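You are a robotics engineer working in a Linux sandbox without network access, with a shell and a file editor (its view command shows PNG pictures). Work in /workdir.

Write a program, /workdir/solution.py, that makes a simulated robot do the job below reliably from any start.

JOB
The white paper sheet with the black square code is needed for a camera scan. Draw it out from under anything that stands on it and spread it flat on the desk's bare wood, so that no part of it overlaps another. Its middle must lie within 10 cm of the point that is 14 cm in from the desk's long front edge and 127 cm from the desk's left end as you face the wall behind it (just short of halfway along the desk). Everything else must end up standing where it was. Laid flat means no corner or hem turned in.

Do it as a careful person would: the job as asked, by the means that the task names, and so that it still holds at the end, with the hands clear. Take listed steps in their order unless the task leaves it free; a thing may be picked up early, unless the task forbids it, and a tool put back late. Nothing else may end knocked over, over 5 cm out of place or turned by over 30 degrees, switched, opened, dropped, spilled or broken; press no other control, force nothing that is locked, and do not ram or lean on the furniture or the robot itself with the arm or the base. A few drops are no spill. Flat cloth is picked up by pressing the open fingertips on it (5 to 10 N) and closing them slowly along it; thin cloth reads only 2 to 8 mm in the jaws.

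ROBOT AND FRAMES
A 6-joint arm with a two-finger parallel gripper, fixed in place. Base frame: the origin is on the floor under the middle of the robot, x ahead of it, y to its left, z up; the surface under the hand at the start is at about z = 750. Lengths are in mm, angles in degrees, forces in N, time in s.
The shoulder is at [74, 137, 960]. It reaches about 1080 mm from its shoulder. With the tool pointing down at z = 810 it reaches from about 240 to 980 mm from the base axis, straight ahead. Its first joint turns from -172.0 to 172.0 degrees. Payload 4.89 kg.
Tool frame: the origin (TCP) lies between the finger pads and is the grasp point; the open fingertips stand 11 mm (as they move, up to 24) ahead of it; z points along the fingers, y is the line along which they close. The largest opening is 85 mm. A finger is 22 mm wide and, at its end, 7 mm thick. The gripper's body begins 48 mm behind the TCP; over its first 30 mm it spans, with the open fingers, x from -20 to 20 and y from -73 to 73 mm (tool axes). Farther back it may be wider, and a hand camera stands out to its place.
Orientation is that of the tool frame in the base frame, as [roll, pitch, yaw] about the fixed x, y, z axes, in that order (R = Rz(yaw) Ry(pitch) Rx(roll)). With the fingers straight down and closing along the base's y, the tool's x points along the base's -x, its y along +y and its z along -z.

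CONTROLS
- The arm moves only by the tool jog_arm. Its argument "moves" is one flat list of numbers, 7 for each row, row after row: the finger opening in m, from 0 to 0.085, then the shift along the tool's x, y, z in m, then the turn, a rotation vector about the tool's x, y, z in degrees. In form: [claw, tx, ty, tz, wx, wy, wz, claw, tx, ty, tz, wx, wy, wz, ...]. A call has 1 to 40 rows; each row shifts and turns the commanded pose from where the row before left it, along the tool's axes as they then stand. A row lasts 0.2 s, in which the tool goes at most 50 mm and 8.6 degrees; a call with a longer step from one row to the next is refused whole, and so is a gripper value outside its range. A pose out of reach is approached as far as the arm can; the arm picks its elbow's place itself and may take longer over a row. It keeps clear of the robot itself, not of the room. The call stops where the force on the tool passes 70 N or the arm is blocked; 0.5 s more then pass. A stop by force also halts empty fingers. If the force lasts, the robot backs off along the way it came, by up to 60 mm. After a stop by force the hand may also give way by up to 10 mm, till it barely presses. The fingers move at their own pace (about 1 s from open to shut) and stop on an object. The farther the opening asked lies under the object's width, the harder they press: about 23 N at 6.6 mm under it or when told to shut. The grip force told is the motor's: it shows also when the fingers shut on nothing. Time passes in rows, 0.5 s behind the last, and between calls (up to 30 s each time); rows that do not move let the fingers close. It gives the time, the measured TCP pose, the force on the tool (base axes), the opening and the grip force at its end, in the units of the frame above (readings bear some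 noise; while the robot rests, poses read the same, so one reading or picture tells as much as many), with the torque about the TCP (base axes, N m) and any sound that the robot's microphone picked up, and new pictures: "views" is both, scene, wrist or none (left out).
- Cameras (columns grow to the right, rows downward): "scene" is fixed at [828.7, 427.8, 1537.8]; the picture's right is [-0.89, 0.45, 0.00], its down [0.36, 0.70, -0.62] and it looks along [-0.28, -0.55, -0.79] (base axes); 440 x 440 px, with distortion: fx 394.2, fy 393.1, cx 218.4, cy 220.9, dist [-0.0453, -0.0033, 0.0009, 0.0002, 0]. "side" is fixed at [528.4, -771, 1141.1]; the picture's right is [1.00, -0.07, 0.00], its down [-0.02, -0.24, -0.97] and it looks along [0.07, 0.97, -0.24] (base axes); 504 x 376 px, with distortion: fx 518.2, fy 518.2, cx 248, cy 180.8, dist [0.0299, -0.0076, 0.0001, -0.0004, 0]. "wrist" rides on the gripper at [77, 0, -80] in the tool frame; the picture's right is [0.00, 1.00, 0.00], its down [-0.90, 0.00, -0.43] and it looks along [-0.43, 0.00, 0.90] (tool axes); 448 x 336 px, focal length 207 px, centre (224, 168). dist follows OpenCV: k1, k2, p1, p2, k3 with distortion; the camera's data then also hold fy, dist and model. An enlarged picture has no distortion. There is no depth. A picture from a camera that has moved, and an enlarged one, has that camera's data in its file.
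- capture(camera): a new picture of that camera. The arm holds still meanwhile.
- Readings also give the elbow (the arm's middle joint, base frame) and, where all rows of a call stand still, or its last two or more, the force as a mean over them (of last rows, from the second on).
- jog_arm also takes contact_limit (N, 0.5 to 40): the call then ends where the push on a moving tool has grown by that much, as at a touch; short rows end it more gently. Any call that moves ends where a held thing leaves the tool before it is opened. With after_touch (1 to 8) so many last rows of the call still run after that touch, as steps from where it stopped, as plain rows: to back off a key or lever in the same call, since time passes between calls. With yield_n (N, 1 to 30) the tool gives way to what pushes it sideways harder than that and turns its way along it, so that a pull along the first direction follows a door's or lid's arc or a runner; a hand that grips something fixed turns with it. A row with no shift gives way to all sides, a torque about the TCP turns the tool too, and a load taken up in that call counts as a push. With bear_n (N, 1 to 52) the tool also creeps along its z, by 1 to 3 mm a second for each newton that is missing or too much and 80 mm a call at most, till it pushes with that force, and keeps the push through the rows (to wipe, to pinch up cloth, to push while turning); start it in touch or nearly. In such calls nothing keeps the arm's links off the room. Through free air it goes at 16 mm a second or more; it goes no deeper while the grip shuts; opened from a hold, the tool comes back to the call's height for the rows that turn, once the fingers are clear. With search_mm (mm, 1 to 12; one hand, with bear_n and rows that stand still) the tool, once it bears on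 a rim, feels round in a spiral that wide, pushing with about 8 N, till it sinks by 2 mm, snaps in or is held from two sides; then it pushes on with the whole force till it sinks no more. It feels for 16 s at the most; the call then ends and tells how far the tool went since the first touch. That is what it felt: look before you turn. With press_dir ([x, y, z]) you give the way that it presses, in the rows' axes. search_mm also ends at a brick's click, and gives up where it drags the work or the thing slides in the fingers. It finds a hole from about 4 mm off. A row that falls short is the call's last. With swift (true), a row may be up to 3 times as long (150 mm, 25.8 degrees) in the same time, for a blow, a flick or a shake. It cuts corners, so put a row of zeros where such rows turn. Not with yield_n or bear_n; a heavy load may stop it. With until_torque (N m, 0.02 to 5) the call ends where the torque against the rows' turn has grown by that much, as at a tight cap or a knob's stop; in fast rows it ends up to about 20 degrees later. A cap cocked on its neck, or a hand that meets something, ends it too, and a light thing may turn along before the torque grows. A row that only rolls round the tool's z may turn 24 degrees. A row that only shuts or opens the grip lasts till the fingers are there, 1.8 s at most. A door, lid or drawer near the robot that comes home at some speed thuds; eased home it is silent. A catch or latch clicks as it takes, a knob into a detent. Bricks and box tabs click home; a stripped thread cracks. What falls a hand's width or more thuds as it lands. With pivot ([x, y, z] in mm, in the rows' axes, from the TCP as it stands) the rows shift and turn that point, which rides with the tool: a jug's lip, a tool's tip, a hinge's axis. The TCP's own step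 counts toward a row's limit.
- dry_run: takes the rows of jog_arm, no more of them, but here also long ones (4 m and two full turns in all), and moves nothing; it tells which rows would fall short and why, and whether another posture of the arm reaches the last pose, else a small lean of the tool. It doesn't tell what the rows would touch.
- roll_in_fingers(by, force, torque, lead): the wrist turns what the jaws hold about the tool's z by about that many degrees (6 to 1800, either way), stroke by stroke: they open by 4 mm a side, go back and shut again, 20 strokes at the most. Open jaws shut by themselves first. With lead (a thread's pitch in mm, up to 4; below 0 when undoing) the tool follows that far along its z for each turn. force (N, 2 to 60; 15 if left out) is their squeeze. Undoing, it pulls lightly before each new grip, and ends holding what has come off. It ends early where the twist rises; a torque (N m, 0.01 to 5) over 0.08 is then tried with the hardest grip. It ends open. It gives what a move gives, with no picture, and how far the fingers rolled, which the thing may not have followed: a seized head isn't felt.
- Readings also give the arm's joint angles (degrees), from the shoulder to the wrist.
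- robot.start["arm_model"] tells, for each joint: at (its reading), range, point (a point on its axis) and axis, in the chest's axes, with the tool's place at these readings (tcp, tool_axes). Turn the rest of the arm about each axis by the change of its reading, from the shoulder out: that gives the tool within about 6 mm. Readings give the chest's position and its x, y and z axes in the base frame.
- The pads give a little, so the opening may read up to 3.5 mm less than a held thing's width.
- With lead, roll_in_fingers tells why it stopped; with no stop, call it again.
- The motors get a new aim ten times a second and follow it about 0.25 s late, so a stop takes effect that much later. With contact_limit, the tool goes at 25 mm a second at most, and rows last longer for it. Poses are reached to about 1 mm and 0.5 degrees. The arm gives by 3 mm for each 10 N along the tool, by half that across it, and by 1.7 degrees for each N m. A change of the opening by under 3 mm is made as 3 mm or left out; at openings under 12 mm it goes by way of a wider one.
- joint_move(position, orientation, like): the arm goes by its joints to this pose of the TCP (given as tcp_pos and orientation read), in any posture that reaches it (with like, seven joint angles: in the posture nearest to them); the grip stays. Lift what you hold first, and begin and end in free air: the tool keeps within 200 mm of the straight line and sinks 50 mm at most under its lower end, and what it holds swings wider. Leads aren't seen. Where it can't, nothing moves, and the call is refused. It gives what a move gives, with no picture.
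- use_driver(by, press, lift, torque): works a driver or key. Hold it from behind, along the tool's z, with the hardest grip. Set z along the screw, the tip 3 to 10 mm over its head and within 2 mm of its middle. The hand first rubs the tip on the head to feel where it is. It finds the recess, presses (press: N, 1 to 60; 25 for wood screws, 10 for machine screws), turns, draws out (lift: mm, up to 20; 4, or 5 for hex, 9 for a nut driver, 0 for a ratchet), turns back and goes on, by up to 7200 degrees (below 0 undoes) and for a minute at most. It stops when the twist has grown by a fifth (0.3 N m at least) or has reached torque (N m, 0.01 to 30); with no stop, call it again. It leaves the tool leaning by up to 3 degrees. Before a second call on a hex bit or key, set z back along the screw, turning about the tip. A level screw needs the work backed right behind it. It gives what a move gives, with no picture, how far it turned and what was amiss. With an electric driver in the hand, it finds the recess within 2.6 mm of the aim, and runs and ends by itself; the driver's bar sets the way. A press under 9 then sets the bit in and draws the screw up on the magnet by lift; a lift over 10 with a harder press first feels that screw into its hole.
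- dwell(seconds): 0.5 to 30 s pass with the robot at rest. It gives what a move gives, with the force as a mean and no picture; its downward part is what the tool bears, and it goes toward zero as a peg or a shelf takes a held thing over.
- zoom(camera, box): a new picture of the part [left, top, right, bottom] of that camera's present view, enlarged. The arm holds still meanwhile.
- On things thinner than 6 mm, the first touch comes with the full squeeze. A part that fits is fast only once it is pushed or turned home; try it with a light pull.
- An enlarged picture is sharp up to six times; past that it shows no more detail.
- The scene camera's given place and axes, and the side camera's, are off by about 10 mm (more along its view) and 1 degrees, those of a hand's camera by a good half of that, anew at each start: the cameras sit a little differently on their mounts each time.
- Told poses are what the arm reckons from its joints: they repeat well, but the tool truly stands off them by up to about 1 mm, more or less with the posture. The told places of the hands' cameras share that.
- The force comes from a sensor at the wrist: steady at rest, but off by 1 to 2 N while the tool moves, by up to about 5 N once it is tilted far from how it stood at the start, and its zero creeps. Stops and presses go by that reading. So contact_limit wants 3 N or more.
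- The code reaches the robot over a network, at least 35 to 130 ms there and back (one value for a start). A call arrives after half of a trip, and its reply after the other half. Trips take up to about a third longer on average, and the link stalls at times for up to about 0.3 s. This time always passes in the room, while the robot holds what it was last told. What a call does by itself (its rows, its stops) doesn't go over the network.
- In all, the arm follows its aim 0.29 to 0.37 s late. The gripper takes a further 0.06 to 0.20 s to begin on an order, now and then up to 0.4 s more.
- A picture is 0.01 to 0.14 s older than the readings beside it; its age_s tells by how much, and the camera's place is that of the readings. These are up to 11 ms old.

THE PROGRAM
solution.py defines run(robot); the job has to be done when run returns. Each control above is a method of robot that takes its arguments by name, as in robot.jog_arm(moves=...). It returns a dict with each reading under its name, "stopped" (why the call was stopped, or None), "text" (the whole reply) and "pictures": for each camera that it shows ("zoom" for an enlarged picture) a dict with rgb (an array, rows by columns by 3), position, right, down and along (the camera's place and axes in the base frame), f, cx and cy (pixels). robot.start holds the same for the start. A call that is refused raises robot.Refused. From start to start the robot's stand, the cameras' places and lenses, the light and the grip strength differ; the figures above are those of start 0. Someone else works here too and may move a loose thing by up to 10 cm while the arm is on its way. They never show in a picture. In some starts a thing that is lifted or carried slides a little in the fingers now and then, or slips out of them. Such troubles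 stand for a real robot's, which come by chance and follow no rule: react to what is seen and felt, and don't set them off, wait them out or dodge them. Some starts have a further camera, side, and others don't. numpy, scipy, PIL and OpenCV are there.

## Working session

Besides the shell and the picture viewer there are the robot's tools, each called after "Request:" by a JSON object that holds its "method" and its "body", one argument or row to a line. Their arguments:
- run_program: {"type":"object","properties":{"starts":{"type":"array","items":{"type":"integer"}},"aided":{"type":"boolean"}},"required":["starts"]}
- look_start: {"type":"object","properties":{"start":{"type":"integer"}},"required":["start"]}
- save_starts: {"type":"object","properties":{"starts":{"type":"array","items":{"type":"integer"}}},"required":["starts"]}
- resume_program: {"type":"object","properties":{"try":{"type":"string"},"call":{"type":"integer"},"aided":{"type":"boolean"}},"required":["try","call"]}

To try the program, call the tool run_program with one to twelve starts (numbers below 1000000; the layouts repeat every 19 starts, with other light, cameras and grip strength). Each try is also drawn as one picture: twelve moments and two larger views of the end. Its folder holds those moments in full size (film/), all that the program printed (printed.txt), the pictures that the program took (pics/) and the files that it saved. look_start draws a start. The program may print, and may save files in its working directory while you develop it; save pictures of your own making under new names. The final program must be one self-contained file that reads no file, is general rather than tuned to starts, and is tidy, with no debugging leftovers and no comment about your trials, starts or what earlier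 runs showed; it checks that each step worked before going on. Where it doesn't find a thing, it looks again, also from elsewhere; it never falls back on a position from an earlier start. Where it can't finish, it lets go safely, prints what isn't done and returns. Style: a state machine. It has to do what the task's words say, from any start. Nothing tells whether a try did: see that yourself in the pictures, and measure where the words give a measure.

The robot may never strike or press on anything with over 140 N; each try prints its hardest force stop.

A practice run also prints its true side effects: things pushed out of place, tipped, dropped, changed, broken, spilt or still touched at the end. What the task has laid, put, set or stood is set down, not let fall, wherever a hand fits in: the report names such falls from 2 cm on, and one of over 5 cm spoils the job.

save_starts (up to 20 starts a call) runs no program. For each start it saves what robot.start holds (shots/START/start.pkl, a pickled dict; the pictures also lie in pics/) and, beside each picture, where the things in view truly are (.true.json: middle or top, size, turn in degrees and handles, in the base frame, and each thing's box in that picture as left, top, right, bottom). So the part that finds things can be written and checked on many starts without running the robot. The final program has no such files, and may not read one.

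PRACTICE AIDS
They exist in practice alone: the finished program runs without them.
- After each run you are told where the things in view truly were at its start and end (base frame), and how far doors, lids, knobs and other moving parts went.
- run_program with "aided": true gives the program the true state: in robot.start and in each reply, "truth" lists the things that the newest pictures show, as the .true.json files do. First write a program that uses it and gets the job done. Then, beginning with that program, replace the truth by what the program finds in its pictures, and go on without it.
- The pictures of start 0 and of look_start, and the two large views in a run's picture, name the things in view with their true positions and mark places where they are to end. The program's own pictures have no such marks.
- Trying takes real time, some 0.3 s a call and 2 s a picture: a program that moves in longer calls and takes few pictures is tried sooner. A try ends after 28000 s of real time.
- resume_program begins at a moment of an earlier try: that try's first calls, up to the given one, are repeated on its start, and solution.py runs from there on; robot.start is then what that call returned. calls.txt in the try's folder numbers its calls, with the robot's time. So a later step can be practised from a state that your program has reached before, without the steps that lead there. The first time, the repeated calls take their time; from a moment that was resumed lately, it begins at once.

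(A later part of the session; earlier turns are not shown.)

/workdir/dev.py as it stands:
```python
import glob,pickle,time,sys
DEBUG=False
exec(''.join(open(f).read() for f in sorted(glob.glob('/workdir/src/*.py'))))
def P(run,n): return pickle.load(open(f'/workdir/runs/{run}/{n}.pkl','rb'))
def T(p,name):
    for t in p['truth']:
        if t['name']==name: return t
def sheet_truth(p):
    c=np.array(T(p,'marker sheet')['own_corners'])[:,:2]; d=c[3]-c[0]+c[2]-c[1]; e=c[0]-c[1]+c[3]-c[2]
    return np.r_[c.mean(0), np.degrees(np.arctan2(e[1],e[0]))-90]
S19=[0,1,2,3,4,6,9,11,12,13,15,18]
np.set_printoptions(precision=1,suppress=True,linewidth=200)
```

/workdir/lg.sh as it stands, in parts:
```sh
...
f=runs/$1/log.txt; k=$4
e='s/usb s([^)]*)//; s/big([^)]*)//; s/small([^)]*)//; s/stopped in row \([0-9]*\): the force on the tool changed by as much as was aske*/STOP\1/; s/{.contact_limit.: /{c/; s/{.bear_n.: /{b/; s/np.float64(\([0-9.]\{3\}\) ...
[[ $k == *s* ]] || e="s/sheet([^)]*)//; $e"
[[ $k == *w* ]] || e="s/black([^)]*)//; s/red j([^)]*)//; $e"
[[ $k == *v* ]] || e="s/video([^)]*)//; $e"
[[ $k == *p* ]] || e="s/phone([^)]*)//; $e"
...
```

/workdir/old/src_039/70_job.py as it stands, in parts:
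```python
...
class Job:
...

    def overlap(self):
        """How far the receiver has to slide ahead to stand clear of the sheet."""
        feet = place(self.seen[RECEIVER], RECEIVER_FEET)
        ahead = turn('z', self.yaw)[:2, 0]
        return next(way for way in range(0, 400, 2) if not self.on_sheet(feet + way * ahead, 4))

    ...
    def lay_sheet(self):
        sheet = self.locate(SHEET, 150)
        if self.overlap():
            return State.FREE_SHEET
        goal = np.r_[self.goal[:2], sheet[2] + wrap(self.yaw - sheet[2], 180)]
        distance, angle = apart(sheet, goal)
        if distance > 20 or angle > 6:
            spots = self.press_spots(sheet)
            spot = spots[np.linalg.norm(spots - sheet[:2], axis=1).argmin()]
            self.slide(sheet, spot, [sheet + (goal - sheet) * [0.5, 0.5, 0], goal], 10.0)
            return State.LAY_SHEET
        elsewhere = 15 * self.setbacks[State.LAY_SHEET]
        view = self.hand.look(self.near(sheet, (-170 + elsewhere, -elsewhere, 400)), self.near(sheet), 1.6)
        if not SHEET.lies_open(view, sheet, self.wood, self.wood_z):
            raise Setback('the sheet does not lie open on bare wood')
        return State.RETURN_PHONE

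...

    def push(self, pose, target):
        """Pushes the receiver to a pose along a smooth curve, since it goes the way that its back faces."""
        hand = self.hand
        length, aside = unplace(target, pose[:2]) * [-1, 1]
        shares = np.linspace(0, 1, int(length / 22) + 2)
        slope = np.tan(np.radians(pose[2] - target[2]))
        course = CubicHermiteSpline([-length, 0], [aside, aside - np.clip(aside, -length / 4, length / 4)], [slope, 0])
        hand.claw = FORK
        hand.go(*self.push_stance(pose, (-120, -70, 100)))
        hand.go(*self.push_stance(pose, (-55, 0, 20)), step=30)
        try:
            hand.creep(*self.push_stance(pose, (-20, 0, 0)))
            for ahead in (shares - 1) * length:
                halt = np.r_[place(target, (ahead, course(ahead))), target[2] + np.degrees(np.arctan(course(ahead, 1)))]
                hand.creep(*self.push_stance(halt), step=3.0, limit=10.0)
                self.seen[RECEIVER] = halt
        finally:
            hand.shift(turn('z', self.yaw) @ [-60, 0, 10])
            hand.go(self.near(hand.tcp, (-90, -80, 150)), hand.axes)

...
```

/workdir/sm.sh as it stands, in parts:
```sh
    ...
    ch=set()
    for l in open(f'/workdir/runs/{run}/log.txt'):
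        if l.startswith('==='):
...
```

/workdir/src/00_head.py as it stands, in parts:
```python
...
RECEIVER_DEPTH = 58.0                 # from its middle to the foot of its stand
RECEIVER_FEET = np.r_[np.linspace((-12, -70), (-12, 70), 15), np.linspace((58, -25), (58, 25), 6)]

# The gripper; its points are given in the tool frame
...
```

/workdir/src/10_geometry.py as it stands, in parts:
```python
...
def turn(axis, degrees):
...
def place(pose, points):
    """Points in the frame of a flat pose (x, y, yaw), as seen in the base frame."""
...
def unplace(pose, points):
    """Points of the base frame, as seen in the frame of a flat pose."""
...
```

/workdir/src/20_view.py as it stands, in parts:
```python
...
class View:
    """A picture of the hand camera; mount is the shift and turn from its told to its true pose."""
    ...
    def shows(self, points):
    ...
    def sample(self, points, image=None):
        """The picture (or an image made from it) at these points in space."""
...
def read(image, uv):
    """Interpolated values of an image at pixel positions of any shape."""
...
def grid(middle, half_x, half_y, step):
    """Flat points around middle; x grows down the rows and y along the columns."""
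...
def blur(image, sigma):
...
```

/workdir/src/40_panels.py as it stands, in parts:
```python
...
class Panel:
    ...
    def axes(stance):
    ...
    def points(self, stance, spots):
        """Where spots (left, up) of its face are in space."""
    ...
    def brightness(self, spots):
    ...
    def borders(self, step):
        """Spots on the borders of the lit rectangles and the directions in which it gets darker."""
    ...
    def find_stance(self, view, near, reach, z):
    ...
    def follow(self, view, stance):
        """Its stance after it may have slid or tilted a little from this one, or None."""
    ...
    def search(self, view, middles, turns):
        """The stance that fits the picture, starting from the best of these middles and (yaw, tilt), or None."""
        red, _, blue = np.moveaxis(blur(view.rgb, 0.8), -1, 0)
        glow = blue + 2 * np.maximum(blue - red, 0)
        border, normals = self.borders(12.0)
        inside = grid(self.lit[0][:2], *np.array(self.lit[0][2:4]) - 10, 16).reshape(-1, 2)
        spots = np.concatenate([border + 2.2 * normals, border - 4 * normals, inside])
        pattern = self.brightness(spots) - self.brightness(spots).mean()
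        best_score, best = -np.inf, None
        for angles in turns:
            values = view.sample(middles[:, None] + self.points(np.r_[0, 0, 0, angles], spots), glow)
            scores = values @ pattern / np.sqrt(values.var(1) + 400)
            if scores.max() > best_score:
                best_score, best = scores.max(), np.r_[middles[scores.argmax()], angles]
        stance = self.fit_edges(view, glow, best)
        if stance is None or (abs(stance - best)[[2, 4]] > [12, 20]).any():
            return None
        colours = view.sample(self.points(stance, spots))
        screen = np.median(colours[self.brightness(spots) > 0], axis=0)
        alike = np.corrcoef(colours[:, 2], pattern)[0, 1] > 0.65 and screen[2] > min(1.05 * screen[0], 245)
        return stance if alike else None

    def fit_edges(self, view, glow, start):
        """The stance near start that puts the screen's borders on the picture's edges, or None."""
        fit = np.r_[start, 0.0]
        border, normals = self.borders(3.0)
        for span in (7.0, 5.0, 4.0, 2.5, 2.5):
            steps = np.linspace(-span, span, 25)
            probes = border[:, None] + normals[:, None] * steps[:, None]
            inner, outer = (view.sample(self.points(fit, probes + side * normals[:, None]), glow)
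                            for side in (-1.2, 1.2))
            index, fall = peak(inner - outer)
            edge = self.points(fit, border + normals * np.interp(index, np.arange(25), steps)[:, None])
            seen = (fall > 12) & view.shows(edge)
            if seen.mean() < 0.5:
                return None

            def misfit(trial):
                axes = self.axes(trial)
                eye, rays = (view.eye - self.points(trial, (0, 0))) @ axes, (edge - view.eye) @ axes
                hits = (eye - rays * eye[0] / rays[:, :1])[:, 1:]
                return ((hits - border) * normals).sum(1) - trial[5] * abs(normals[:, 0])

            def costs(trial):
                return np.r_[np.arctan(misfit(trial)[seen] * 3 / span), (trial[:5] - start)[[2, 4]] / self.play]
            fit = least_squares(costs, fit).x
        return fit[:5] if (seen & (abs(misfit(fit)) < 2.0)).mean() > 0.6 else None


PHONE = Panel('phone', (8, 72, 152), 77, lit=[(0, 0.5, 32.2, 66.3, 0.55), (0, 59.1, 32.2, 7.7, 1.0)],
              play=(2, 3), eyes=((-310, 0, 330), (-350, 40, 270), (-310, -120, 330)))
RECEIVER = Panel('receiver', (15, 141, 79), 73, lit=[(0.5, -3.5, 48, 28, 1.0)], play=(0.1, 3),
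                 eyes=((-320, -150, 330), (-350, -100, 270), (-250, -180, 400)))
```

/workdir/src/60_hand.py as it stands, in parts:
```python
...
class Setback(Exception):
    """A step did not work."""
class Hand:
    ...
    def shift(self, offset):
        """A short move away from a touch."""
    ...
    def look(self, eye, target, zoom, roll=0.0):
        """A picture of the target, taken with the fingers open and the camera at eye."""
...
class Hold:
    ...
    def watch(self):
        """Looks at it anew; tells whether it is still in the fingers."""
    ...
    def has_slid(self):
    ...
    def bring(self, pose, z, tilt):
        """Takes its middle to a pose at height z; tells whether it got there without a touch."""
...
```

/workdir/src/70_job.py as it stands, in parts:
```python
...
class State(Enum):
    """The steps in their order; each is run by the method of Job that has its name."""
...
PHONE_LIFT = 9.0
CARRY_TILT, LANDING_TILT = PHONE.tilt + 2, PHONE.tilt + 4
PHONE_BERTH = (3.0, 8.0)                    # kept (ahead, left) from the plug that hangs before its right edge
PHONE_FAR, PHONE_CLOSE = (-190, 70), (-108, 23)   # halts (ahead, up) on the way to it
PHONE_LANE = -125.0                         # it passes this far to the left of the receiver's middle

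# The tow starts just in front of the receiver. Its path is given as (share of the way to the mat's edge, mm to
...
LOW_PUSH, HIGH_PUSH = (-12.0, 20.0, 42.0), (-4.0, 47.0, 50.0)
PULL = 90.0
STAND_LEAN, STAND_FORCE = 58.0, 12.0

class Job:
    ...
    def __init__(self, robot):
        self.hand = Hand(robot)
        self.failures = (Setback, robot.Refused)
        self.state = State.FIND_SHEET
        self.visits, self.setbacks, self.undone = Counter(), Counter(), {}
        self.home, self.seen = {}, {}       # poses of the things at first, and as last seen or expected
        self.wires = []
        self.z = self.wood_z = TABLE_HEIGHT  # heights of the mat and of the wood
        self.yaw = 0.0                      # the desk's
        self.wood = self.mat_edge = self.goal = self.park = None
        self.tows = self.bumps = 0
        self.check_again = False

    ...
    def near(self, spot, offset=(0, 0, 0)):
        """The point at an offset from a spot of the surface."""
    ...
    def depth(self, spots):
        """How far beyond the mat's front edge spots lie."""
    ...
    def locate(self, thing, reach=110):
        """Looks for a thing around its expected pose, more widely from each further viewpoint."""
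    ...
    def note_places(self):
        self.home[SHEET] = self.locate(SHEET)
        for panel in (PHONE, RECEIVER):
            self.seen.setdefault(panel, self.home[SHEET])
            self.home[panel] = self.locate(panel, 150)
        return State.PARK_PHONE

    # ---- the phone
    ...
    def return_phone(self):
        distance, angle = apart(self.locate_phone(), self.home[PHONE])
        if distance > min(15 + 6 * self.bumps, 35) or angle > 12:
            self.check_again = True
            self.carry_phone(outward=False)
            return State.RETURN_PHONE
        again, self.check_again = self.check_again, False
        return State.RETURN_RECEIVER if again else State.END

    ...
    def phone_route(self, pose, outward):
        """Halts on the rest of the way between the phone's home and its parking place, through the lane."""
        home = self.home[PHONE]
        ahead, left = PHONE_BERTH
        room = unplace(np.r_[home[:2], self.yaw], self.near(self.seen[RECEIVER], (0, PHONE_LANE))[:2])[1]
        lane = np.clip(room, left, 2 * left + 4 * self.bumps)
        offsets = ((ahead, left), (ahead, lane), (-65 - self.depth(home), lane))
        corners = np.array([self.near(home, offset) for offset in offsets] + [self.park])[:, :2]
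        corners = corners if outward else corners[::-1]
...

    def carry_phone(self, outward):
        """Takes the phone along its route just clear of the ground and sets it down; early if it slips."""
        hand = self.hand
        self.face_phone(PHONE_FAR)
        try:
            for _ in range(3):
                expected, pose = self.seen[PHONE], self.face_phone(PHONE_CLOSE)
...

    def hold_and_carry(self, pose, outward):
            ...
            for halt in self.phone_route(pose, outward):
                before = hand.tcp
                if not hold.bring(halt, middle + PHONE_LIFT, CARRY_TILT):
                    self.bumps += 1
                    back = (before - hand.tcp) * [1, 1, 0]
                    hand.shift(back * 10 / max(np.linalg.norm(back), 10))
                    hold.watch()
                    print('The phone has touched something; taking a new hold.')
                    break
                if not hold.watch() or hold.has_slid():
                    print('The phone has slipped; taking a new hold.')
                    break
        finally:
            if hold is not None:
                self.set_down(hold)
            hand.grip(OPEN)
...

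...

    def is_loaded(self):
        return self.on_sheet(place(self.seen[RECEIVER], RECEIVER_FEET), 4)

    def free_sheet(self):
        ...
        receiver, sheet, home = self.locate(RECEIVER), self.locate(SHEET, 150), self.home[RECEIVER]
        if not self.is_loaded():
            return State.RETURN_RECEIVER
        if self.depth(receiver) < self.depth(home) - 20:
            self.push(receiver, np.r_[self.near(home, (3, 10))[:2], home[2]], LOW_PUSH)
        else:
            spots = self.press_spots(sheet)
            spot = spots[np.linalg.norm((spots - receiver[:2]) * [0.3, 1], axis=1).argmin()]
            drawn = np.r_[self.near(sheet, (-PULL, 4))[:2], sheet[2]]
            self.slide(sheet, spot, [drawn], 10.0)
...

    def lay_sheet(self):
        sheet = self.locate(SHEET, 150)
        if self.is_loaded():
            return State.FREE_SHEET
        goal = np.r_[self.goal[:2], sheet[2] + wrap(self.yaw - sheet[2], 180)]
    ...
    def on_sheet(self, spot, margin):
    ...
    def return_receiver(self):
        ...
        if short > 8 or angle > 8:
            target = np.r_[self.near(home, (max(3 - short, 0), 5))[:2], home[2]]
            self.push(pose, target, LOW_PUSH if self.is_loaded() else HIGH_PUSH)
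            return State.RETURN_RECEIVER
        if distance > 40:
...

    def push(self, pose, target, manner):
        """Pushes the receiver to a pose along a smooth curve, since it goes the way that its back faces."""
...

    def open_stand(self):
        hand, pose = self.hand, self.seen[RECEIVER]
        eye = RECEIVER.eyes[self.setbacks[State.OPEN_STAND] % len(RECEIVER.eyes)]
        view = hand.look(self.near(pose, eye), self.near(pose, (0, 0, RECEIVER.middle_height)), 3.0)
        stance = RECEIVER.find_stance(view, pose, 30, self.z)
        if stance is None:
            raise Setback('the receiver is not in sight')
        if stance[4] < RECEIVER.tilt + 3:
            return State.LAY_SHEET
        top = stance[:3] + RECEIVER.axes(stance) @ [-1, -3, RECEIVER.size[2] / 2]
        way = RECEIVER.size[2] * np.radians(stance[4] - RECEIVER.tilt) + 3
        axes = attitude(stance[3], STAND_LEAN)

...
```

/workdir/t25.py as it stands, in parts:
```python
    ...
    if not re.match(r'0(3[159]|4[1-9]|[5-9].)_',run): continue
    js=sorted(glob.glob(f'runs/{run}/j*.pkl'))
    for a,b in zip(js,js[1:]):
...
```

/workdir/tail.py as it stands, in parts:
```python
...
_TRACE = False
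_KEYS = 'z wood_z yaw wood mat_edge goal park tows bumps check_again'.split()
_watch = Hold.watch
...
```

```bash
cd /workdir && cp -r src old/src_044 && python - <<'P'
import re
def sub(f,a,b):
    s=open(f).read(); assert s.count(a)==1,(f,a,s.count(a)); open(f,'w').write(s.replace(a,b))
J='src/70_job.py'
# 1 phone lane
sub(J,"""PHONE_BERTH = (3.0, 8.0)                    # kept (ahead, left) from the plug that hangs before its right edge
""","""PHONE_BERTH = (5.0, 9.0)                    # kept (ahead, left) from the plug that hangs before its right edge
""")
sub(J,"""PHONE_LANE = -125.0                         # it passes this far to the left of the receiver's middle
""","""PHONE_LANE = (20.0, 24.0)                   # it passes the plug this far to the left, at least and at most,
PHONE_ROOM = 120.0                          # and if it can, this far from the receiver's middle
""")
sub(J,"self.near(self.seen[RECEIVER], (0, PHONE_LANE))","self.near(self.seen[RECEIVER], (0, -PHONE_ROOM))")
sub(J,"lane = np.clip(room, left, 2 * left + 4 * self.bumps)","lane = np.clip(room, *PHONE_LANE)")
sub(J,"min(15 + 6 * self.bumps, 35)","min(20 + 5 * self.bumps, 35)")
# 3 stand
sub(J,"""            self.home[panel] = self.locate(panel, 150)
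""","""            self.home[panel] = self.locate(panel, 150)
        self.tilt = self.receiver_stance()[4]
""")
sub(J,"self.wood = self.mat_edge = self.goal = self.park = None","self.wood = self.mat_edge = self.goal = self.park = self.tilt = None")
sub(J,"""    def open_stand(self):
        hand, pose = self.hand, self.seen[RECEIVER]
        eye = RECEIVER.eyes[self.setbacks[State.OPEN_STAND] % len(RECEIVER.eyes)]
        view = hand.look(self.near(pose, eye), self.near(pose, (0, 0, RECEIVER.middle_height)), 3.0)
        stance = RECEIVER.find_stance(view, pose, 30, self.z)
        if stance is None:
            raise Setback('the receiver is not in sight')
        if stance[4] < RECEIVER.tilt + 3:
            return State.LAY_SHEET
        top = stance[:3] + RECEIVER.axes(stance) @ [-1, -3, RECEIVER.size[2] / 2]
        way = RECEIVER.size[2] * np.radians(stance[4] - RECEIVER.tilt) + 3
""","""    def receiver_stance(self):
        pose, eye = self.seen[RECEIVER], RECEIVER.eyes[self.setbacks[self.state] % len(RECEIVER.eyes)]
        view = self.hand.look(self.near(pose, eye), self.near(pose, (0, 0, RECEIVER.middle_height)), 3.0)
        stance = RECEIVER.find_stance(view, pose, 30, self.z)
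        if stance is None:
            raise Setback('the receiver is not in sight')
        return stance

    def open_stand(self):
        hand, stance = self.hand, self.receiver_stance()
        if stance[4] < self.tilt + 2.5:
            return State.LAY_SHEET
        if self.visits[State.OPEN_STAND] > 4:
            raise Setback('it still stands steeper than it did')
        top = stance[:3] + RECEIVER.axes(stance) @ [-1, -3, RECEIVER.size[2] / 2]
        way = RECEIVER.size[2] * np.radians(stance[4] - self.tilt) + 4
""")
# 4 free sheet
sub('src/00_head.py',"""RECEIVER_FEET = np.r_[np.linspace((-12, -70), (-12, 70), 15), np.linspace((58, -25), (58, 25), 6)]
""","""RECEIVER_STAND = np.linspace((RECEIVER_DEPTH, -25), (RECEIVER_DEPTH, 25), 6)
RECEIVER_FEET = np.r_[np.linspace((-12, -70), (-12, 70), 15), RECEIVER_STAND]
""")
sub(J,"PULL = 90.0\n","")
sub(J,"""    def is_loaded(self):
        return self.on_sheet(place(self.seen[RECEIVER], RECEIVER_FEET), 4)
""","""    def overlap(self):
        \"\"\"How far the receiver would have to slide ahead to stand clear of the sheet.\"\"\"
        feet, ahead = place(self.seen[RECEIVER], RECEIVER_FEET), turn('z', self.yaw)[:2, 0]
        return next(way for way in range(0, 600, 2) if not self.on_sheet(feet + way * ahead, 4))
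""")
sub(J,"""        if not self.is_loaded():
            return State.RETURN_RECEIVER
        if self.depth(receiver) < self.depth(home) - 20:
            self.push(receiver, np.r_[self.near(home, (3, 10))[:2], home[2]], LOW_PUSH)
""","""        if not self.overlap():
            return State.RETURN_RECEIVER
        if self.depth(receiver) < self.depth(home) - 15:
            self.push(receiver, np.r_[self.near(home, (3, 14))[:2], home[2]])
""")
sub(J,"drawn = np.r_[self.near(sheet, (-PULL, 4))[:2], sheet[2]]","drawn = np.r_[self.near(sheet, (-np.clip(self.overlap() + 20, 45, 90), 6))[:2], sheet[2]]")
sub(J,"        if self.is_loaded():\n            return State.FREE_SHEET","        if self.overlap():\n            return State.FREE_SHEET")
sub(J,"""            target = np.r_[self.near(home, (max(3 - short, 0), 5))[:2], home[2]]
            self.push(pose, target, LOW_PUSH if self.is_loaded() else HIGH_PUSH)
""","""            self.push(pose, np.r_[self.near(home, (max(3 - short, 0), 8))[:2], home[2]])
""")
sub(J,"    def push(self, pose, target, manner):","    def push(self, pose, target):")
sub(J,"""        hand = self.hand
        length, aside = unplace(target, pose[:2]) * [-1, 1]
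""","""        hand = self.hand
        manner = LOW_PUSH if self.on_sheet(place(pose, RECEIVER_STAND), 4) else HIGH_PUSH
        length, aside = unplace(target, pose[:2]) * [-1, 1]
""")
sub('tail.py',"park tows","park tilt tows")
# 2 follow
F='src/40_panels.py'
sub(F,"""            seen = (fall > 12) & view.shows(edge)
            if seen.mean() < 0.5:
                return None
""","""            shown = view.shows(edge)
            seen = (fall > 12) & shown
            if shown.mean() < 0.4 or seen[shown].mean() < 0.5:
                return None
""")
sub(F,"return fit[:5] if (seen & (abs(misfit(fit)) < 2.0)).mean() > 0.6 else None","return fit[:5] if (seen & (abs(misfit(fit)) < 2.0))[shown].mean() > 0.6 else None")
P
grep -n "is_loaded\|PULL" src/*.py; grep -n -B6 -A6 "^ 57 " runs/041_start5/log.txt | cut -c1-200; python show.py /tmp/a.png 3 1 041_start5:53,55,57
```

```text
69- 51 71.0 jog [743.3, 9.0, 878.7] [177.8, -77.9, -3.7] F [-2.6, 0.0, -0.1] op 85.3 0.0    
70- 52 zoom sheet(917,12,-22.6 top754 c0=753) phone(936,-10,828 y-6 t77) video(938,122,793 y1 t73)
71- 53 73.2 jog [824.6, 1.0, 830.4] [-179.5, -78.2, -6.4] F [-2.3, -0.2, -0.8] op 85.3 0.1    
72- 54 zoom sheet(917,12,-22.6 top754 c0=753) phone(936,-10,828 y-6 t77) video(938,122,793 y1 t73)
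73- 55 79.1 jog [934.4, -9.4, 807.9] [-179.7, -77.9, -5.7] F [-2.4, -0.2, -0.7] op 85.3 0.0 {'contact_limit': 6.0}   sheet(917,12,-22.6 top754 c0=753) phone(936,-10,828 y-6 t77) black(1006,26,754) red
74- 56 80.6 jog [934.2, -9.5, 808.0] [-179.6, -78.0, -5.9] F [-3.1, -0.1, -0.5] op 72.0 35.6    
75: 57 capture sheet(917,12,-22.6 top754 c0=753) phone(937,-9,828 y-6 t77) black(1006,26,754) red j(1017,24,754) video(938,122,793 y1 t73)
76-    held False [938.3 -10.7 827.2  -5.5  77. ] seat [19.7  0.7  0.1] -1.0
77- 58 82.3 jog [934.2, -9.5, 808.0] [-179.6, -78.0, -5.9] F [-2.7, 0.1, -0.8] op 85.3 0.0    
78- 59 84.2 jog [857.1, -2.3, 825.0] [-179.6, -78.0, -5.9] F [-1.6, -0.1, -0.5] op 85.3 0.1    
79- 60 85.9 jog [744.9, 8.4, 878.1] [-179.6, -77.9, -5.9] F [-2.2, -0.2, -1.2] op 85.3 0.0    
80-    -> PARK_PHONE {'sheet': [916.7, 12.0, -22.5], 'phone': [938.3, -10.7, -5.6], 'receiver': [937.9, 120.2, 0.9]}
81-=== call 60 PARK_PHONETraceback (most recent call last):
  File "/workdir/show.py", line 8, in <module>
    p=pickle.load(open(f'/workdir/runs/{r}/v{int(n):03d}.pkl','rb')); im=cv2.resize(np.array(p['rgb']),None,fx=sc,fy=sc,interpolation=cv2.INTER_CUBIC)
                  ~~~~^^^^^^^^^^^^^^^^^^^^^^^^^^^^^^^^^^^^^^^^^^^^^
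FileNotFoundError: [Errno 2] No such file or directory: '/workdir/runs/041_start5/v053.pkl'
```

View /tmp/a.png

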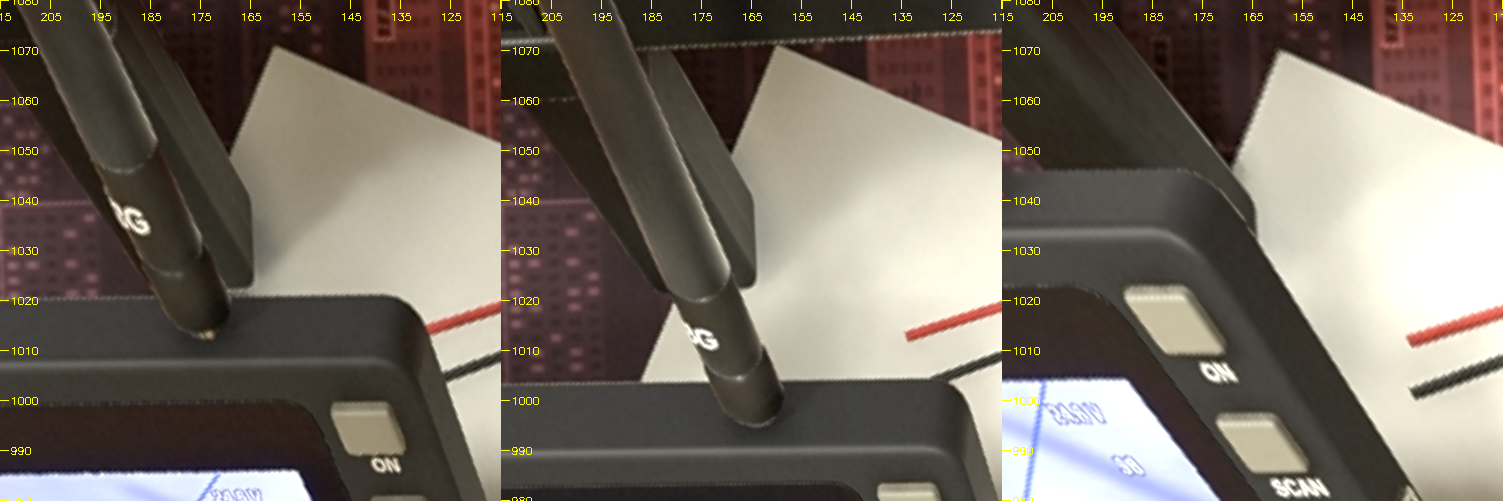

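```bash
cd /workdir && python show.py /tmp/a.png 2 1.5 041_start5:54,57 && cat > t27.py <<'P'
exec(open('dev.py').read())
p=P('041_start5','v057'); j=P('041_start5','j048')
v=View(p,j['mount']); st=np.array([938.3,-10.7,827.2,-5.5,77.])
print(PHONE.follow(v,st), T(p,'phone')['centre'])
slides = np.insert(grid((0, 0), 15, 21, 1.5).reshape(-1, 2), 1, 0, axis=1) @ turn('z', st[3]).T
red, _, blue = np.moveaxis(blur(v.rgb, 0.8), -1, 0); glow = blue + 2 * np.maximum(blue - red, 0)
s=PHONE.fit_edges(v,glow,st); print('from start',s)
b,n=PHONE.borders(3.0); print(v.shows(PHONE.points(st,b)).mean())
P
python t27.py
```

```text
(504, 1344, 3)
None [937.0, -9.0, 828.0]
from start [937.5  -9.5 827.7  -5.5  76.9]
0.7692307692307693
```

View /tmp/a.png

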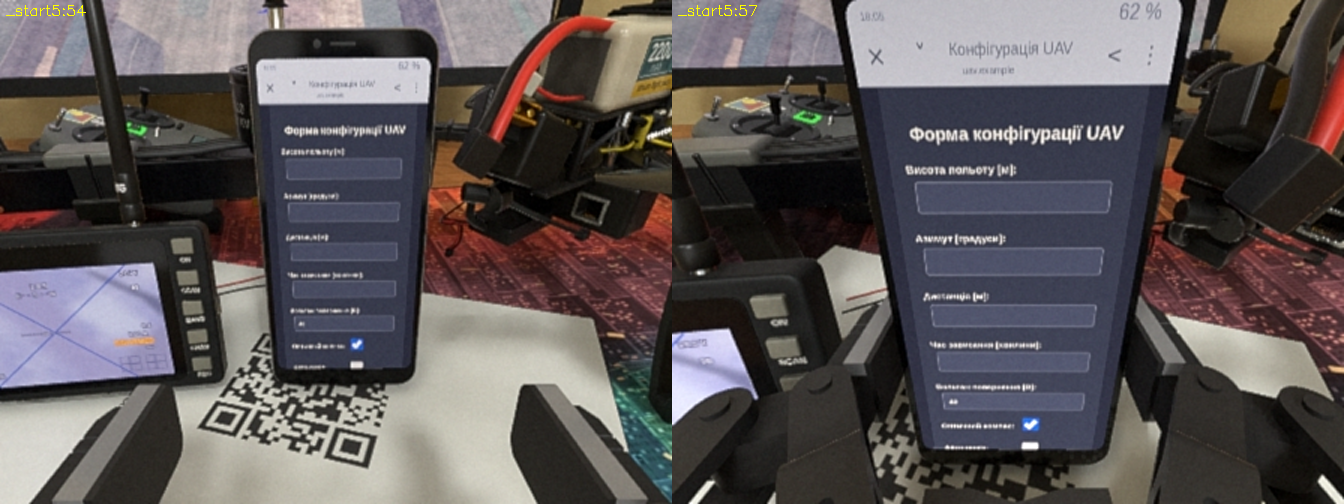

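```bash
cd /workdir && python - <<'P'
def sub(f,a,b):
    s=open(f).read(); assert s.count(a)==1,(f,a,s.count(a)); open(f,'w').write(s.replace(a,b))
F='src/40_panels.py'
sub(F,"""            values = view.sample(middles[:, None] + self.points(np.r_[0, 0, 0, angles], spots), glow)
            scores = values @ pattern / np.sqrt(values.var(1) + 400)
""","""            points = middles[:, None] + self.points(np.r_[0, 0, 0, angles], spots)
            values = view.sample(points, glow) * view.shows(points)
            scores = values @ pattern / np.sqrt(values.var(1) + 400)
""")
sub(F,"""        colours = view.sample(self.points(stance, spots))
        screen = np.median(colours[self.brightness(spots) > 0], axis=0)
        alike = np.corrcoef(colours[:, 2], pattern)[0, 1] > 0.65 and screen[2] > min(1.05 * screen[0], 245)
        return stance if alike else None
""","""        spots = spots[view.shows(self.points(stance, spots))]
        colours, pattern = view.sample(self.points(stance, spots)), self.brightness(spots)
        screen = np.median(colours[pattern > 0], axis=0)
        alike = np.corrcoef(colours[:, 2], pattern)[0, 1] > 0.65 and screen[2] > min(1.05 * screen[0], 245)
        return stance if alike else None
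""")
P
python t27.py
cat > t28.py <<'P'
# replay the held-phone tracker on all logged captures
exec(open('dev.py').read())
import re
errs=[];fails=[]
for run in sys.argv[1:]:
    L=open(f'runs/{run}/log.txt').read().splitlines()
    js=sorted(glob.glob(f'runs/{run}/j*.pkl')); mount=pickle.load(open(js[-1],'rb'))['mount']
    for a,b in zip(L,L[1:]):
        if 'capture' in a and b.strip().startswith('held'):
            n=int(a.split()[0]); p=P(run,'v%03d'%n); t=T(p,'phone')
            if t is None: continue
            st=np.array(b[b.index('[')+1:b.index(']')].split(),float)
            st0=st+[3,0,4,0,-3]
            t0=time.time(); s=PHONE.follow(View(p,mount),st0)
            if s is None: fails.append((run,n,b.split()[1]))
            else: errs.append(np.r_[s[:3]-t['centre'],s[4]-t['tilt']])
errs=np.array(errs); print(len(errs),'mean',errs.mean(0),'sd',errs.std(0),'max',abs(errs).max(0),time.time()-t0); print(fails)
P
python t28.py 041_start0 041_start1 041_start3 041_start5 041_start7 041_start11 039_start2 039_start4 039_start8
```

```text
[937.5  -9.5 827.6  -5.5  76.9] [937.0, -9.0, 828.0]
from start [937.5  -9.5 827.7  -5.5  76.9]
0.7692307692307693
282 mean [-0.4 -0.1 -0.6  0. ] sd [1.8 0.8 0.7 0.3] max [5.3 1.8 2.4 2.1] 0.15804290771484375
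[('041_start11', 316, 'False'), ('041_start11', 319, 'False')]
```

```bash
cd /workdir && python mk.py dev trace && cat runs/041_start1/printed.txt | head; sed -n '/=== call 25 /,/=== call 111/p' runs/041_start1/log.txt | grep -v "zoom" | sed 's/sheet([^)]*)//; s/black([^)]*)//; s/red j([^)]*)//; s/video([^)]*)//; s/usb s([^)]*)//; s/  */ /g' | grep "contact_limit\|held\|===" | cut -c1-230 | head -70
```

```text
1307 lines; longest 113
The phone has slipped; taking a new hold.
The phone has slipped; taking a new hold.
The phone has slipped; taking a new hold.
The phone has slipped; taking a new hold.
The phone has touched something; taking a new hold.
The phone has touched something; taking a new hold.
Done: the sheet lies flat in its place and the other things are back where they were.
=== call 25 PARK_PHONE
 34 54.5 jog [927.6, -75.9, 808.2] [-179.7, -78.0, -4.0] F [-1.9, -1.6, 3.6] op 85.2 0.0 {'contact_limit': 6.0} phone(930,-76,828 y-3 t77) 
 held True [931. -75.3 827. -3.6 76.6] seat [18.9 -0.7 -0.5] -1.4
 37 57.4 jog [931.6, -76.5, 819.1] [177.3, -80.5, -0.7] F [-1.9, -1.9, 1.5] op 71.9 36.5 {'contact_limit': 5.0} phone(933,-77,839 y-3 t79) 
 held True [933.8 -76.1 837.8 -3.4 79.3] seat [18.8 -0.4 -0.9] -1.2
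 39 58.6 jog [929.4, -67.9, 818.8] [-179.7, -80.4, -3.6] F [-1.8, -1.9, 1.7] op 71.9 36.7 {'contact_limit': 5.0} phone(931,-68,839 y-3 t79) 
 held True [931.6 -67.2 837.5 -3.3 79.2] seat [18.8 -0.9 -1. ] -1.2
 41 59.8 jog [929.4, -60.5, 819.0] [179.7, -79.9, -3.0] F [-1.8, -1.9, 1.6] op 71.9 36.9 {'contact_limit': 5.0} phone(931,-61,839 y-3 t79) 
 held True [931.6 -59.9 837.8 -3.3 78.8] seat [18.9 -0.7 -1.2] -1.1
 43 63.6 jog [857.4, -60.5, 819.6] [179.7, -79.9, -3.0] F [-1.5, -1.5, 1.7] op 71.9 37.4 {'contact_limit': 5.0} phone(859,-61,840 y-3 t79) 
 held True [859.8 -59.6 838.3 -3.3 78.7] seat [18.8 -1. -0.9] -1.2
 45 67.4 jog [784.1, -61.2, 818.2] [-179.6, -80.3, -3.8] F [-1.4, -1.9, 1.7] op 71.9 36.3 {'contact_limit': 5.0} phone(786,-62,829 y-3 t77) 
 held True [786.8 -60.5 827.3 -3.4 77. ] seat [ 9.4 -0.8 1.1] -3.3
 47 68.8 jog [777.1, -61.6, 827.0] [-179.2, -84.2, -4.2] F [-1.6, -2.0, 1.8] op 71.9 36.8 {'contact_limit': 5.0} phone(779,-62,838 y-3 t81) 
 48 71.1 jog [777.3, -61.1, 815.2] [-179.8, -84.2, -3.5] F [-1.7, -1.6, 3.7] op 71.9 36.3 {'contact_limit': 3.0} stopped in row 9: the force on the tool changed by as much as was aske phone(779,-61,826 y-3 t81) 
 held True [779.4 -60.6 824.5 -3.3 81. ] seat [ 9.5 -0.7 1.1] -3.2
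=== call 52 PARK_PHONE
 59 86.2 jog [778.1, -60.9, 809.7] [-179.4, -78.0, -4.5] F [-1.8, -1.2, 3.2] op 85.2 0.1 {'contact_limit': 6.0} phone(781,-62,826 y-3 t80) 
 held True [781.6 -60.5 824.3 -3.9 79.5] seat [15.4 -1. 1.2] 1.5
 62 89.1 jog [780.5, -61.7, 823.5] [-179.9, -77.5, -3.5] F [-2.3, -1.8, 3.0] op 72.5 0.9 {'contact_limit': 5.0} phone(779,-62,826 y-5 t83) 
 held True [781. -60.8 825. -3.4 81.9] seat [ 1.5 -0.9 0.1] 4.4
 64 90.5 jog [778.3, -61.9, 833.5] [179.1, -76.6, -2.6] F [-1.8, -1.5, 1.5] op 71.9 37.3 {'contact_limit': 5.0} phone(777,-62,836 y-4 t82) 
 65 92.7 jog [778.5, -61.8, 823.5] [179.5, -76.6, -3.0] F [-1.6, -1.5, 3.5] op 71.9 37.1 {'contact_limit': 3.0} stopped in row 8: the force on the tool changed by as much as was aske phone(778,-62,826 y-4 t82) 
 held True [778.2 -61. 824.5 -3.5 81.8] seat [ 0.9 -0.7 -0.6] 5.2
=== call 69 PARK_PHONE
 76 108.0 jog [776.9, -61.8, 808.5] [-179.3, -78.0, -5.0] F [-1.6, -1.7, 3.5] op 85.2 0.1 {'contact_limit': 6.0} phone(781,-62,826 y-4 t79) 
 held True [782.2 -61.5 823.9 -4.4 79.2] seat [16.1 -0.6 2.2] 1.1
 79 110.7 jog [779.6, -62.2, 822.5] [-179.3, -78.0, -5.6] F [-1.8, -1.4, 1.4] op 71.9 36.9 {'contact_limit': 5.0} phone(784,-63,840 y-4 t79) 
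 held True [785.3 -62.1 838. -4.9 79. ] seat [16.4 -0.6 2.3] 1.0
 81 111.7 jog [775.7, -59.4, 821.7] [-179.5, -77.8, -3.6] F [-1.7, -1.4, 1.9] op 71.9 37.0 {'contact_limit': 5.0} phone(780,-60,839 y-3 t79) 
 held True [781.4 -58.7 837. -3.1 78.8] seat [16.2 -1. 2.3] 1.0
 83 115.3 jog [708.8, -60.4, 822.9] [-179.5, -77.8, -3.6] F [-1.1, -1.4, 1.6] op 71.9 36.4 {'contact_limit': 5.0} phone(714,-61,840 y-3 t79) 
 held True [714.4 -59.9 838.4 -3.1 78.8] seat [16.3 -0.9 2.2] 1.0
 85 119.3 jog [705.6, -139.8, 822.2] [178.8, -78.3, -2.0] F [-1.7, -1.2, 2.0] op 71.9 36.8 {'contact_limit': 5.0} phone(710,-140,828 y-3 t78) 
 held True [ 710.8 -139.5 826.5 -3.2 77.8] seat [ 5.3 -0.6 4.2] -0.5
 87 120.5 jog [706.1, -140.8, 827.2] [179.8, -81.2, -3.0] F [-1.5, -1.4, 1.7] op 71.9 36.8 {'contact_limit': 5.0} phone(711,-141,833 y-3 t81) 
 88 122.5 jog [706.1, -141.1, 819.7] [179.7, -81.2, -2.8] F [-1.7, -1.9, 3.7] op 71.9 37.0 {'contact_limit': 3.0} stopped in row 7: the force on the tool changed by as much as was aske phone(711,-141,826 y-3 t81) 
 held True [ 711.5 -140.3 824.4 -3.1 80.6] seat [ 5.4 -1. 4.6] -0.6
=== call 92 PARK_PHONE
 99 137.4 jog [713.6, -141.4, 807.9] [179.2, -77.6, -3.2] F [-1.6, -1.2, 3.7] op 85.2 0.0 {'contact_limit': 6.0} phone(717,-141,825 y-3 t77)
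 held True [ 717.6 -140.9 823.7 -3.5 76.7] seat [16.3 -0.8 0.7] -0.9
102 140.3 jog [717.9, -141.7, 821.8] [-177.7, -79.9, -5.7] F [-1.4, -1.7, 1.9] op 71.9 36.4 {'contact_limit': 5.0} phone(721,-142,839 y-3 t79)
 held True [ 722.2 -141. 837.3 -3.4 78.6] seat [16. -1.1 1.5] -1.3
104 141.7 jog [706.4, -141.0, 823.3] [179.7, -80.2, -3.2] F [-1.8, -2.2, 3.5] op 72.5 12.5 {'contact_limit': 5.0} phone(712,-141,825 y-7 t77)
 held True [ 712.2 -140.4 823.9 -3.5 76.8] seat [ 1.6 -0.9 5.6] -3.4
106 143.1 jog [706.4, -140.9, 829.9] [-179.9, -84.5, -3.6] F [-1.7, -1.5, 1.6] op 71.9 36.8 {'contact_limit': 5.0} phone(713,-141,830 y-5 t79) 
107 144.7 jog [706.6, -141.0, 825.3] [179.6, -84.5, -3.1] F [-1.7, -1.7, 3.7] op 71.9 37.6 {'contact_limit': 3.0} stopped in row 5: the force on the tool changed by as much as was aske phone(714,-142,826 y-4 t79) 
 held True [ 714.6 -140.8 824.1 -3.5 78.7] seat [-0.4 -0.7 8. ] -5.8
=== call 111 PARK_PHONE
```

```bash
cd /workdir && sed -n '/=== call 262 /,/=== call 308/p' runs/041_start1/log.txt | grep -v "zoom" | sed 's/sheet([^)]*)//; s/black([^)]*)//; s/red j([^)]*)//; s/video([^)]*)//; s/usb s([^)]*)//; s/  */ /g' | grep "contact_limit\|held\|===" | cut -c1-230 | head -40; echo; sed -n '/^ 43 /,/^ 75 /p' runs/041_start11/log.txt | sed 's/black([^)]*)//; s/red j([^)]*)//; s/video([^)]*)//; s/usb s([^)]*)//; s/  */ /g' | grep "sheet(\|held\|===" | cut -c1-230 | head -40
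```

```text
=== call 262 RETURN_PHONE
271 424.2 jog [703.4, -378.9, 809.5] [179.1, -78.0, -2.3] F [-1.9, -1.8, 3.2] op 85.2 0.0 {'contact_limit': 6.0} phone(707,-378,825 y-3 t77)
 held True [ 707.2 -378.3 823.7 -3.2 76.8] seat [14.6 -0.7 1. ] -1.2
274 427.1 jog [704.4, -378.6, 823.5] [178.8, -80.1, -1.4] F [-1.3, -1.9, 1.6] op 71.9 36.9 {'contact_limit': 5.0} phone(707,-379,839 y-3 t79)
 held True [ 708. -377.7 837.7 -2.6 78.8] seat [14.6 -1. 1. ] -1.3
276 428.3 jog [696.2, -377.3, 823.6] [-177.6, -80.5, -5.7] F [-1.4, -1.8, 1.7] op 71.9 37.2 {'contact_limit': 5.0} phone(699,-378,839 y-3 t79)
 held True [ 700.2 -376.9 837.6 -3.3 78.8] seat [14.4 -0.8 1.6] -1.7
278 431.6 jog [697.8, -323.9, 824.0] [-179.2, -80.5, -4.0] F [-2.0, -1.1, 3.2] op 71.9 36.5 {'contact_limit': 5.0} stopped in row 13: the force on the tool changed by as much as was ask phone(703,-324,825 y-5 t77)
 held True [ 704.2 -334.1 823.9 -3.3 76.8] seat [ 1. -0.5 6.3] -3.8
281 433.8 jog [697.6, -334.4, 831.9] [177.8, -84.5, -1.1] F [-1.6, -2.0, 1.5] op 71.9 36.7 {'contact_limit': 5.0} phone(703,-335,834 y-5 t81)
282 435.7 jog [697.9, -334.5, 824.6] [178.0, -84.5, -1.3] F [-1.8, -1.9, 3.7] op 71.9 37.1 {'contact_limit': 3.0} stopped in row 6: the force on the tool changed by as much as was aske phone(703,-335,826 y-5 t81)
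 held True [ 704. -334. 825. -3.3 80.8] seat [ 0.9 -0.8 6. ] -3.7
=== call 286 RETURN_PHONE
293 450.6 jog [708.5, -336.3, 809.0] [-179.9, -78.4, -5.7] F [-1.5, -1.8, 3.5] op 85.2 0.1 {'contact_limit': 6.0} phone(711,-336,825 y-6 t77)
 held True [ 711.5 -336.2 823.6 -5.7 76.8] seat [14.8 -0.6 0.2] -1.5
296 453.3 jog [709.2, -335.9, 823.1] [179.6, -80.2, -5.3] F [-2.0, -1.4, 1.3] op 71.9 37.0 {'contact_limit': 5.0} phone(712,-336,839 y-6 t79)
 held True [ 711.9 -335.6 837.9 -5.7 78.8] seat [15. -0.5 0.2] -1.4
298 454.7 jog [698.8, -335.8, 823.0] [-179.7, -80.6, -3.5] F [-1.6, -1.9, 1.8] op 71.9 37.1 {'contact_limit': 5.0} phone(701,-336,839 y-3 t79)
 held True [ 701.7 -335.5 837.7 -3.2 79.1] seat [15. -0.5 0.4] -1.5
300 456.8 jog [699.7, -312.9, 822.7] [-179.5, -80.6, -3.7] F [-1.7, -1.3, 3.7] op 72.8 1.0 {'contact_limit': 5.0} stopped in row 7: the force on the tool changed by as much as was aske phone(704,-313,825 y-4 t77)
 held True [ 703.9 -322.3 823.8 -3.1 76.7] seat [ 1.7 -0.8 4.7] -3.9
303 459.1 jog [699.3, -323.0, 831.2] [-180.0, -84.7, -3.2] F [-2.1, -1.7, 1.5] op 71.9 37.2 {'contact_limit': 5.0} phone(703,-323,834 y-4 t81)
304 461.0 jog [699.3, -322.8, 823.1] [-179.8, -84.7, -3.3] F [-1.4, -1.7, 4.2] op 71.9 36.5 {'contact_limit': 3.0} stopped in row 7: the force on the tool changed by as much as was aske phone(703,-323,826 y-4 t81)
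 held True [ 704.1 -322.4 824.5 -3.1 80.9] seat [ 1.9 -0.7 4.6] -3.8
=== call 308 RETURN_PHONE

 43 70.3 jog [868.8, -10.2, 817.9] [178.4, -80.5, -1.5] F [-1.4, 1.1, 0.6] op 72.0 43.3 {'contact_limit': 5.0} stopped in row 15: the force on the tool changed by as much as was ask sheet(917,12,-22.6 top755 c0=753) phone(878,-10,
 45 capture sheet(918,12,-22.3 top760 c0=753) phone(887,-9,829 y-3 t77) 
 held True [885.6 -9. 827.9 -3.2 76.9] seat [10.9 -0.3 5.7] -3.7
 46 73.1 jog [880.3, -9.7, 823.0] [-178.6, -84.5, -4.6] F [0.2, 0.7, -1.6] op 72.0 43.7 {'contact_limit': 5.0} sheet(917,12,-22.6 top754 c0=753) phone(888,-10,834 y-3 t81) 
 47 74.9 jog [880.3, -9.6, 817.9] [-179.0, -84.6, -4.2] F [0.6, 1.6, 0.0] op 72.0 44.7 {'contact_limit': 3.0} stopped in row 6: the force on the tool changed by as much as was aske sheet(917,12,-22.6 top754 c0=753) phone(889,-10,8
 48 capture sheet(917,12,-22.6 top754 c0=753) phone(889,-10,829 y-3 t81) 
 held True [887.4 -9.7 828.5 -3.2 80.8] seat [11.2 -0.3 6.1] -3.8
=== call 51 PARK_PHONE
 53 zoom sheet(917,12,-22.6 top754 c0=753) phone(893,-10,828 y-3 t77) 
 55 zoom sheet(917,12,-22.6 top754 c0=753) phone(893,-10,828 y-3 t77) 
 57 zoom sheet(917,12,-22.6 top754 c0=753) phone(893,-10,828 y-3 t77) 
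 58 91.5 jog [888.4, -10.1, 807.8] [179.6, -77.7, -3.1] F [0.0, 0.6, 0.3] op 85.1 0.1 {'contact_limit': 6.0} sheet(917,12,-22.6 top754 c0=753) phone(893,-10,828 y-3 t77) 
 60 capture sheet(917,12,-22.6 top754 c0=753) phone(893,-10,828 y-3 t77) 
 held True [892.5 -9.9 827.8 -3.5 76.9] seat [20.4 -0.5 -0.1] -0.8
 61 94.6 jog [892.9, -10.2, 816.8] [179.3, -79.8, -2.8] F [0.8, 1.4, -2.0] op 72.0 43.5 {'contact_limit': 5.0} sheet(917,12,-22.6 top754 c0=753) phone(897,-10,837 y-3 t79) 
 62 capture sheet(917,12,-22.6 top754 c0=753) phone(897,-10,837 y-3 t79) 
 held True [896.1 -10.2 836.6 -3.5 78.9] seat [20. -0.2 -0.4] -0.9
 63 96.1 jog [889.6, -6.2, 816.0] [179.3, -79.7, -2.3] F [0.3, 0.7, -2.1] op 72.0 43.5 {'contact_limit': 5.0} sheet(917,12,-22.6 top754 c0=753) phone(894,-6,837 y-3 t79) 
 64 capture sheet(917,12,-22.6 top754 c0=753) phone(894,-6,837 y-3 t79) 
 held True [893. -6. 836.7 -3. 78.9] seat [21. -0.3 -0.4] -0.8
 65 98.6 jog [859.8, -6.5, 817.1] [179.9, -80.2, -2.9] F [-1.7, 1.1, 0.8] op 72.4 44.6 {'contact_limit': 5.0} stopped in row 8: the force on the tool changed by as much as was aske sheet(917,12,-22.5 top757 c0=753) phone(870,-7,82
 67 capture sheet(919,12,-21.6 top767 c0=753) phone(882,-6,828 y-4 t77) 
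 held True [880.5 -6.2 827.5 -2.9 76.7] seat [11.9 -0.1 7.8] -3.4
 68 101.3 jog [871.6, -6.2, 822.5] [-178.6, -84.2, -4.3] F [0.3, 1.4, -1.4] op 72.4 43.5 {'contact_limit': 5.0} sheet(918,12,-22.0 top764 c0=753) phone(881,-7,834 y-4 t81) 
 69 103.2 jog [871.9, -6.3, 817.2] [-179.2, -84.2, -3.7] F [0.4, 2.1, 2.0] op 72.4 43.2 {'contact_limit': 3.0} stopped in row 6: the force on the tool changed by as much as was aske sheet(918,12,-22.0 top764 c0=753) phone(882,-7,8
 70 capture sheet(918,12,-22.0 top764 c0=753) phone(882,-7,829 y-4 t81) 
 held True [880.6 -6.4 828.5 -2.9 80.7] seat [12.1 -0.3 7.5] -3.5
=== call 73 PARK_PHONE
 75 zoom sheet(918,12,-21.8 top764 c0=753) phone(887,-7,828 y-4 t77) 
```

```bash
cd /workdir && python - <<'P'
def sub(f,a,b):
    s=open(f).read(); assert s.count(a)==1,(f,a,s.count(a)); open(f,'w').write(s.replace(a,b))
J='src/70_job.py'
sub(J,"""                before = hand.tcp
                if not hold.bring(halt, middle + PHONE_LIFT, CARRY_TILT):
                    self.bumps += 1
                    back = (before - hand.tcp) * [1, 1, 0]
                    hand.shift(back * 10 / max(np.linalg.norm(back), 10))
                    hold.watch()
                    print('The phone has touched something; taking a new hold.')
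                    break
                if not hold.watch() or hold.has_slid():
                    print('The phone has slipped; taking a new hold.')
                    break
""","""                before = hand.tcp
                arrived = hold.bring(halt, middle + PHONE_LIFT, CARRY_TILT)
                held = hold.watch()
                if not arrived and hold.stance()[2] > middle + PHONE_LIFT / 2:
                    print('The phone has touched something; taking a new hold.')
                    self.bumps += 1
                    back = (before - hand.tcp) * [1, 1, 0]
                    hand.shift(back * 10 / max(np.linalg.norm(back), 10))
                    hold.watch()
                    break
                if not (arrived and held) or hold.has_slid():
                    print('The phone has slipped; taking a new hold.')
                    break
""")
P
python mk.py dev trace
```

```text
1309 lines; longest 113
```

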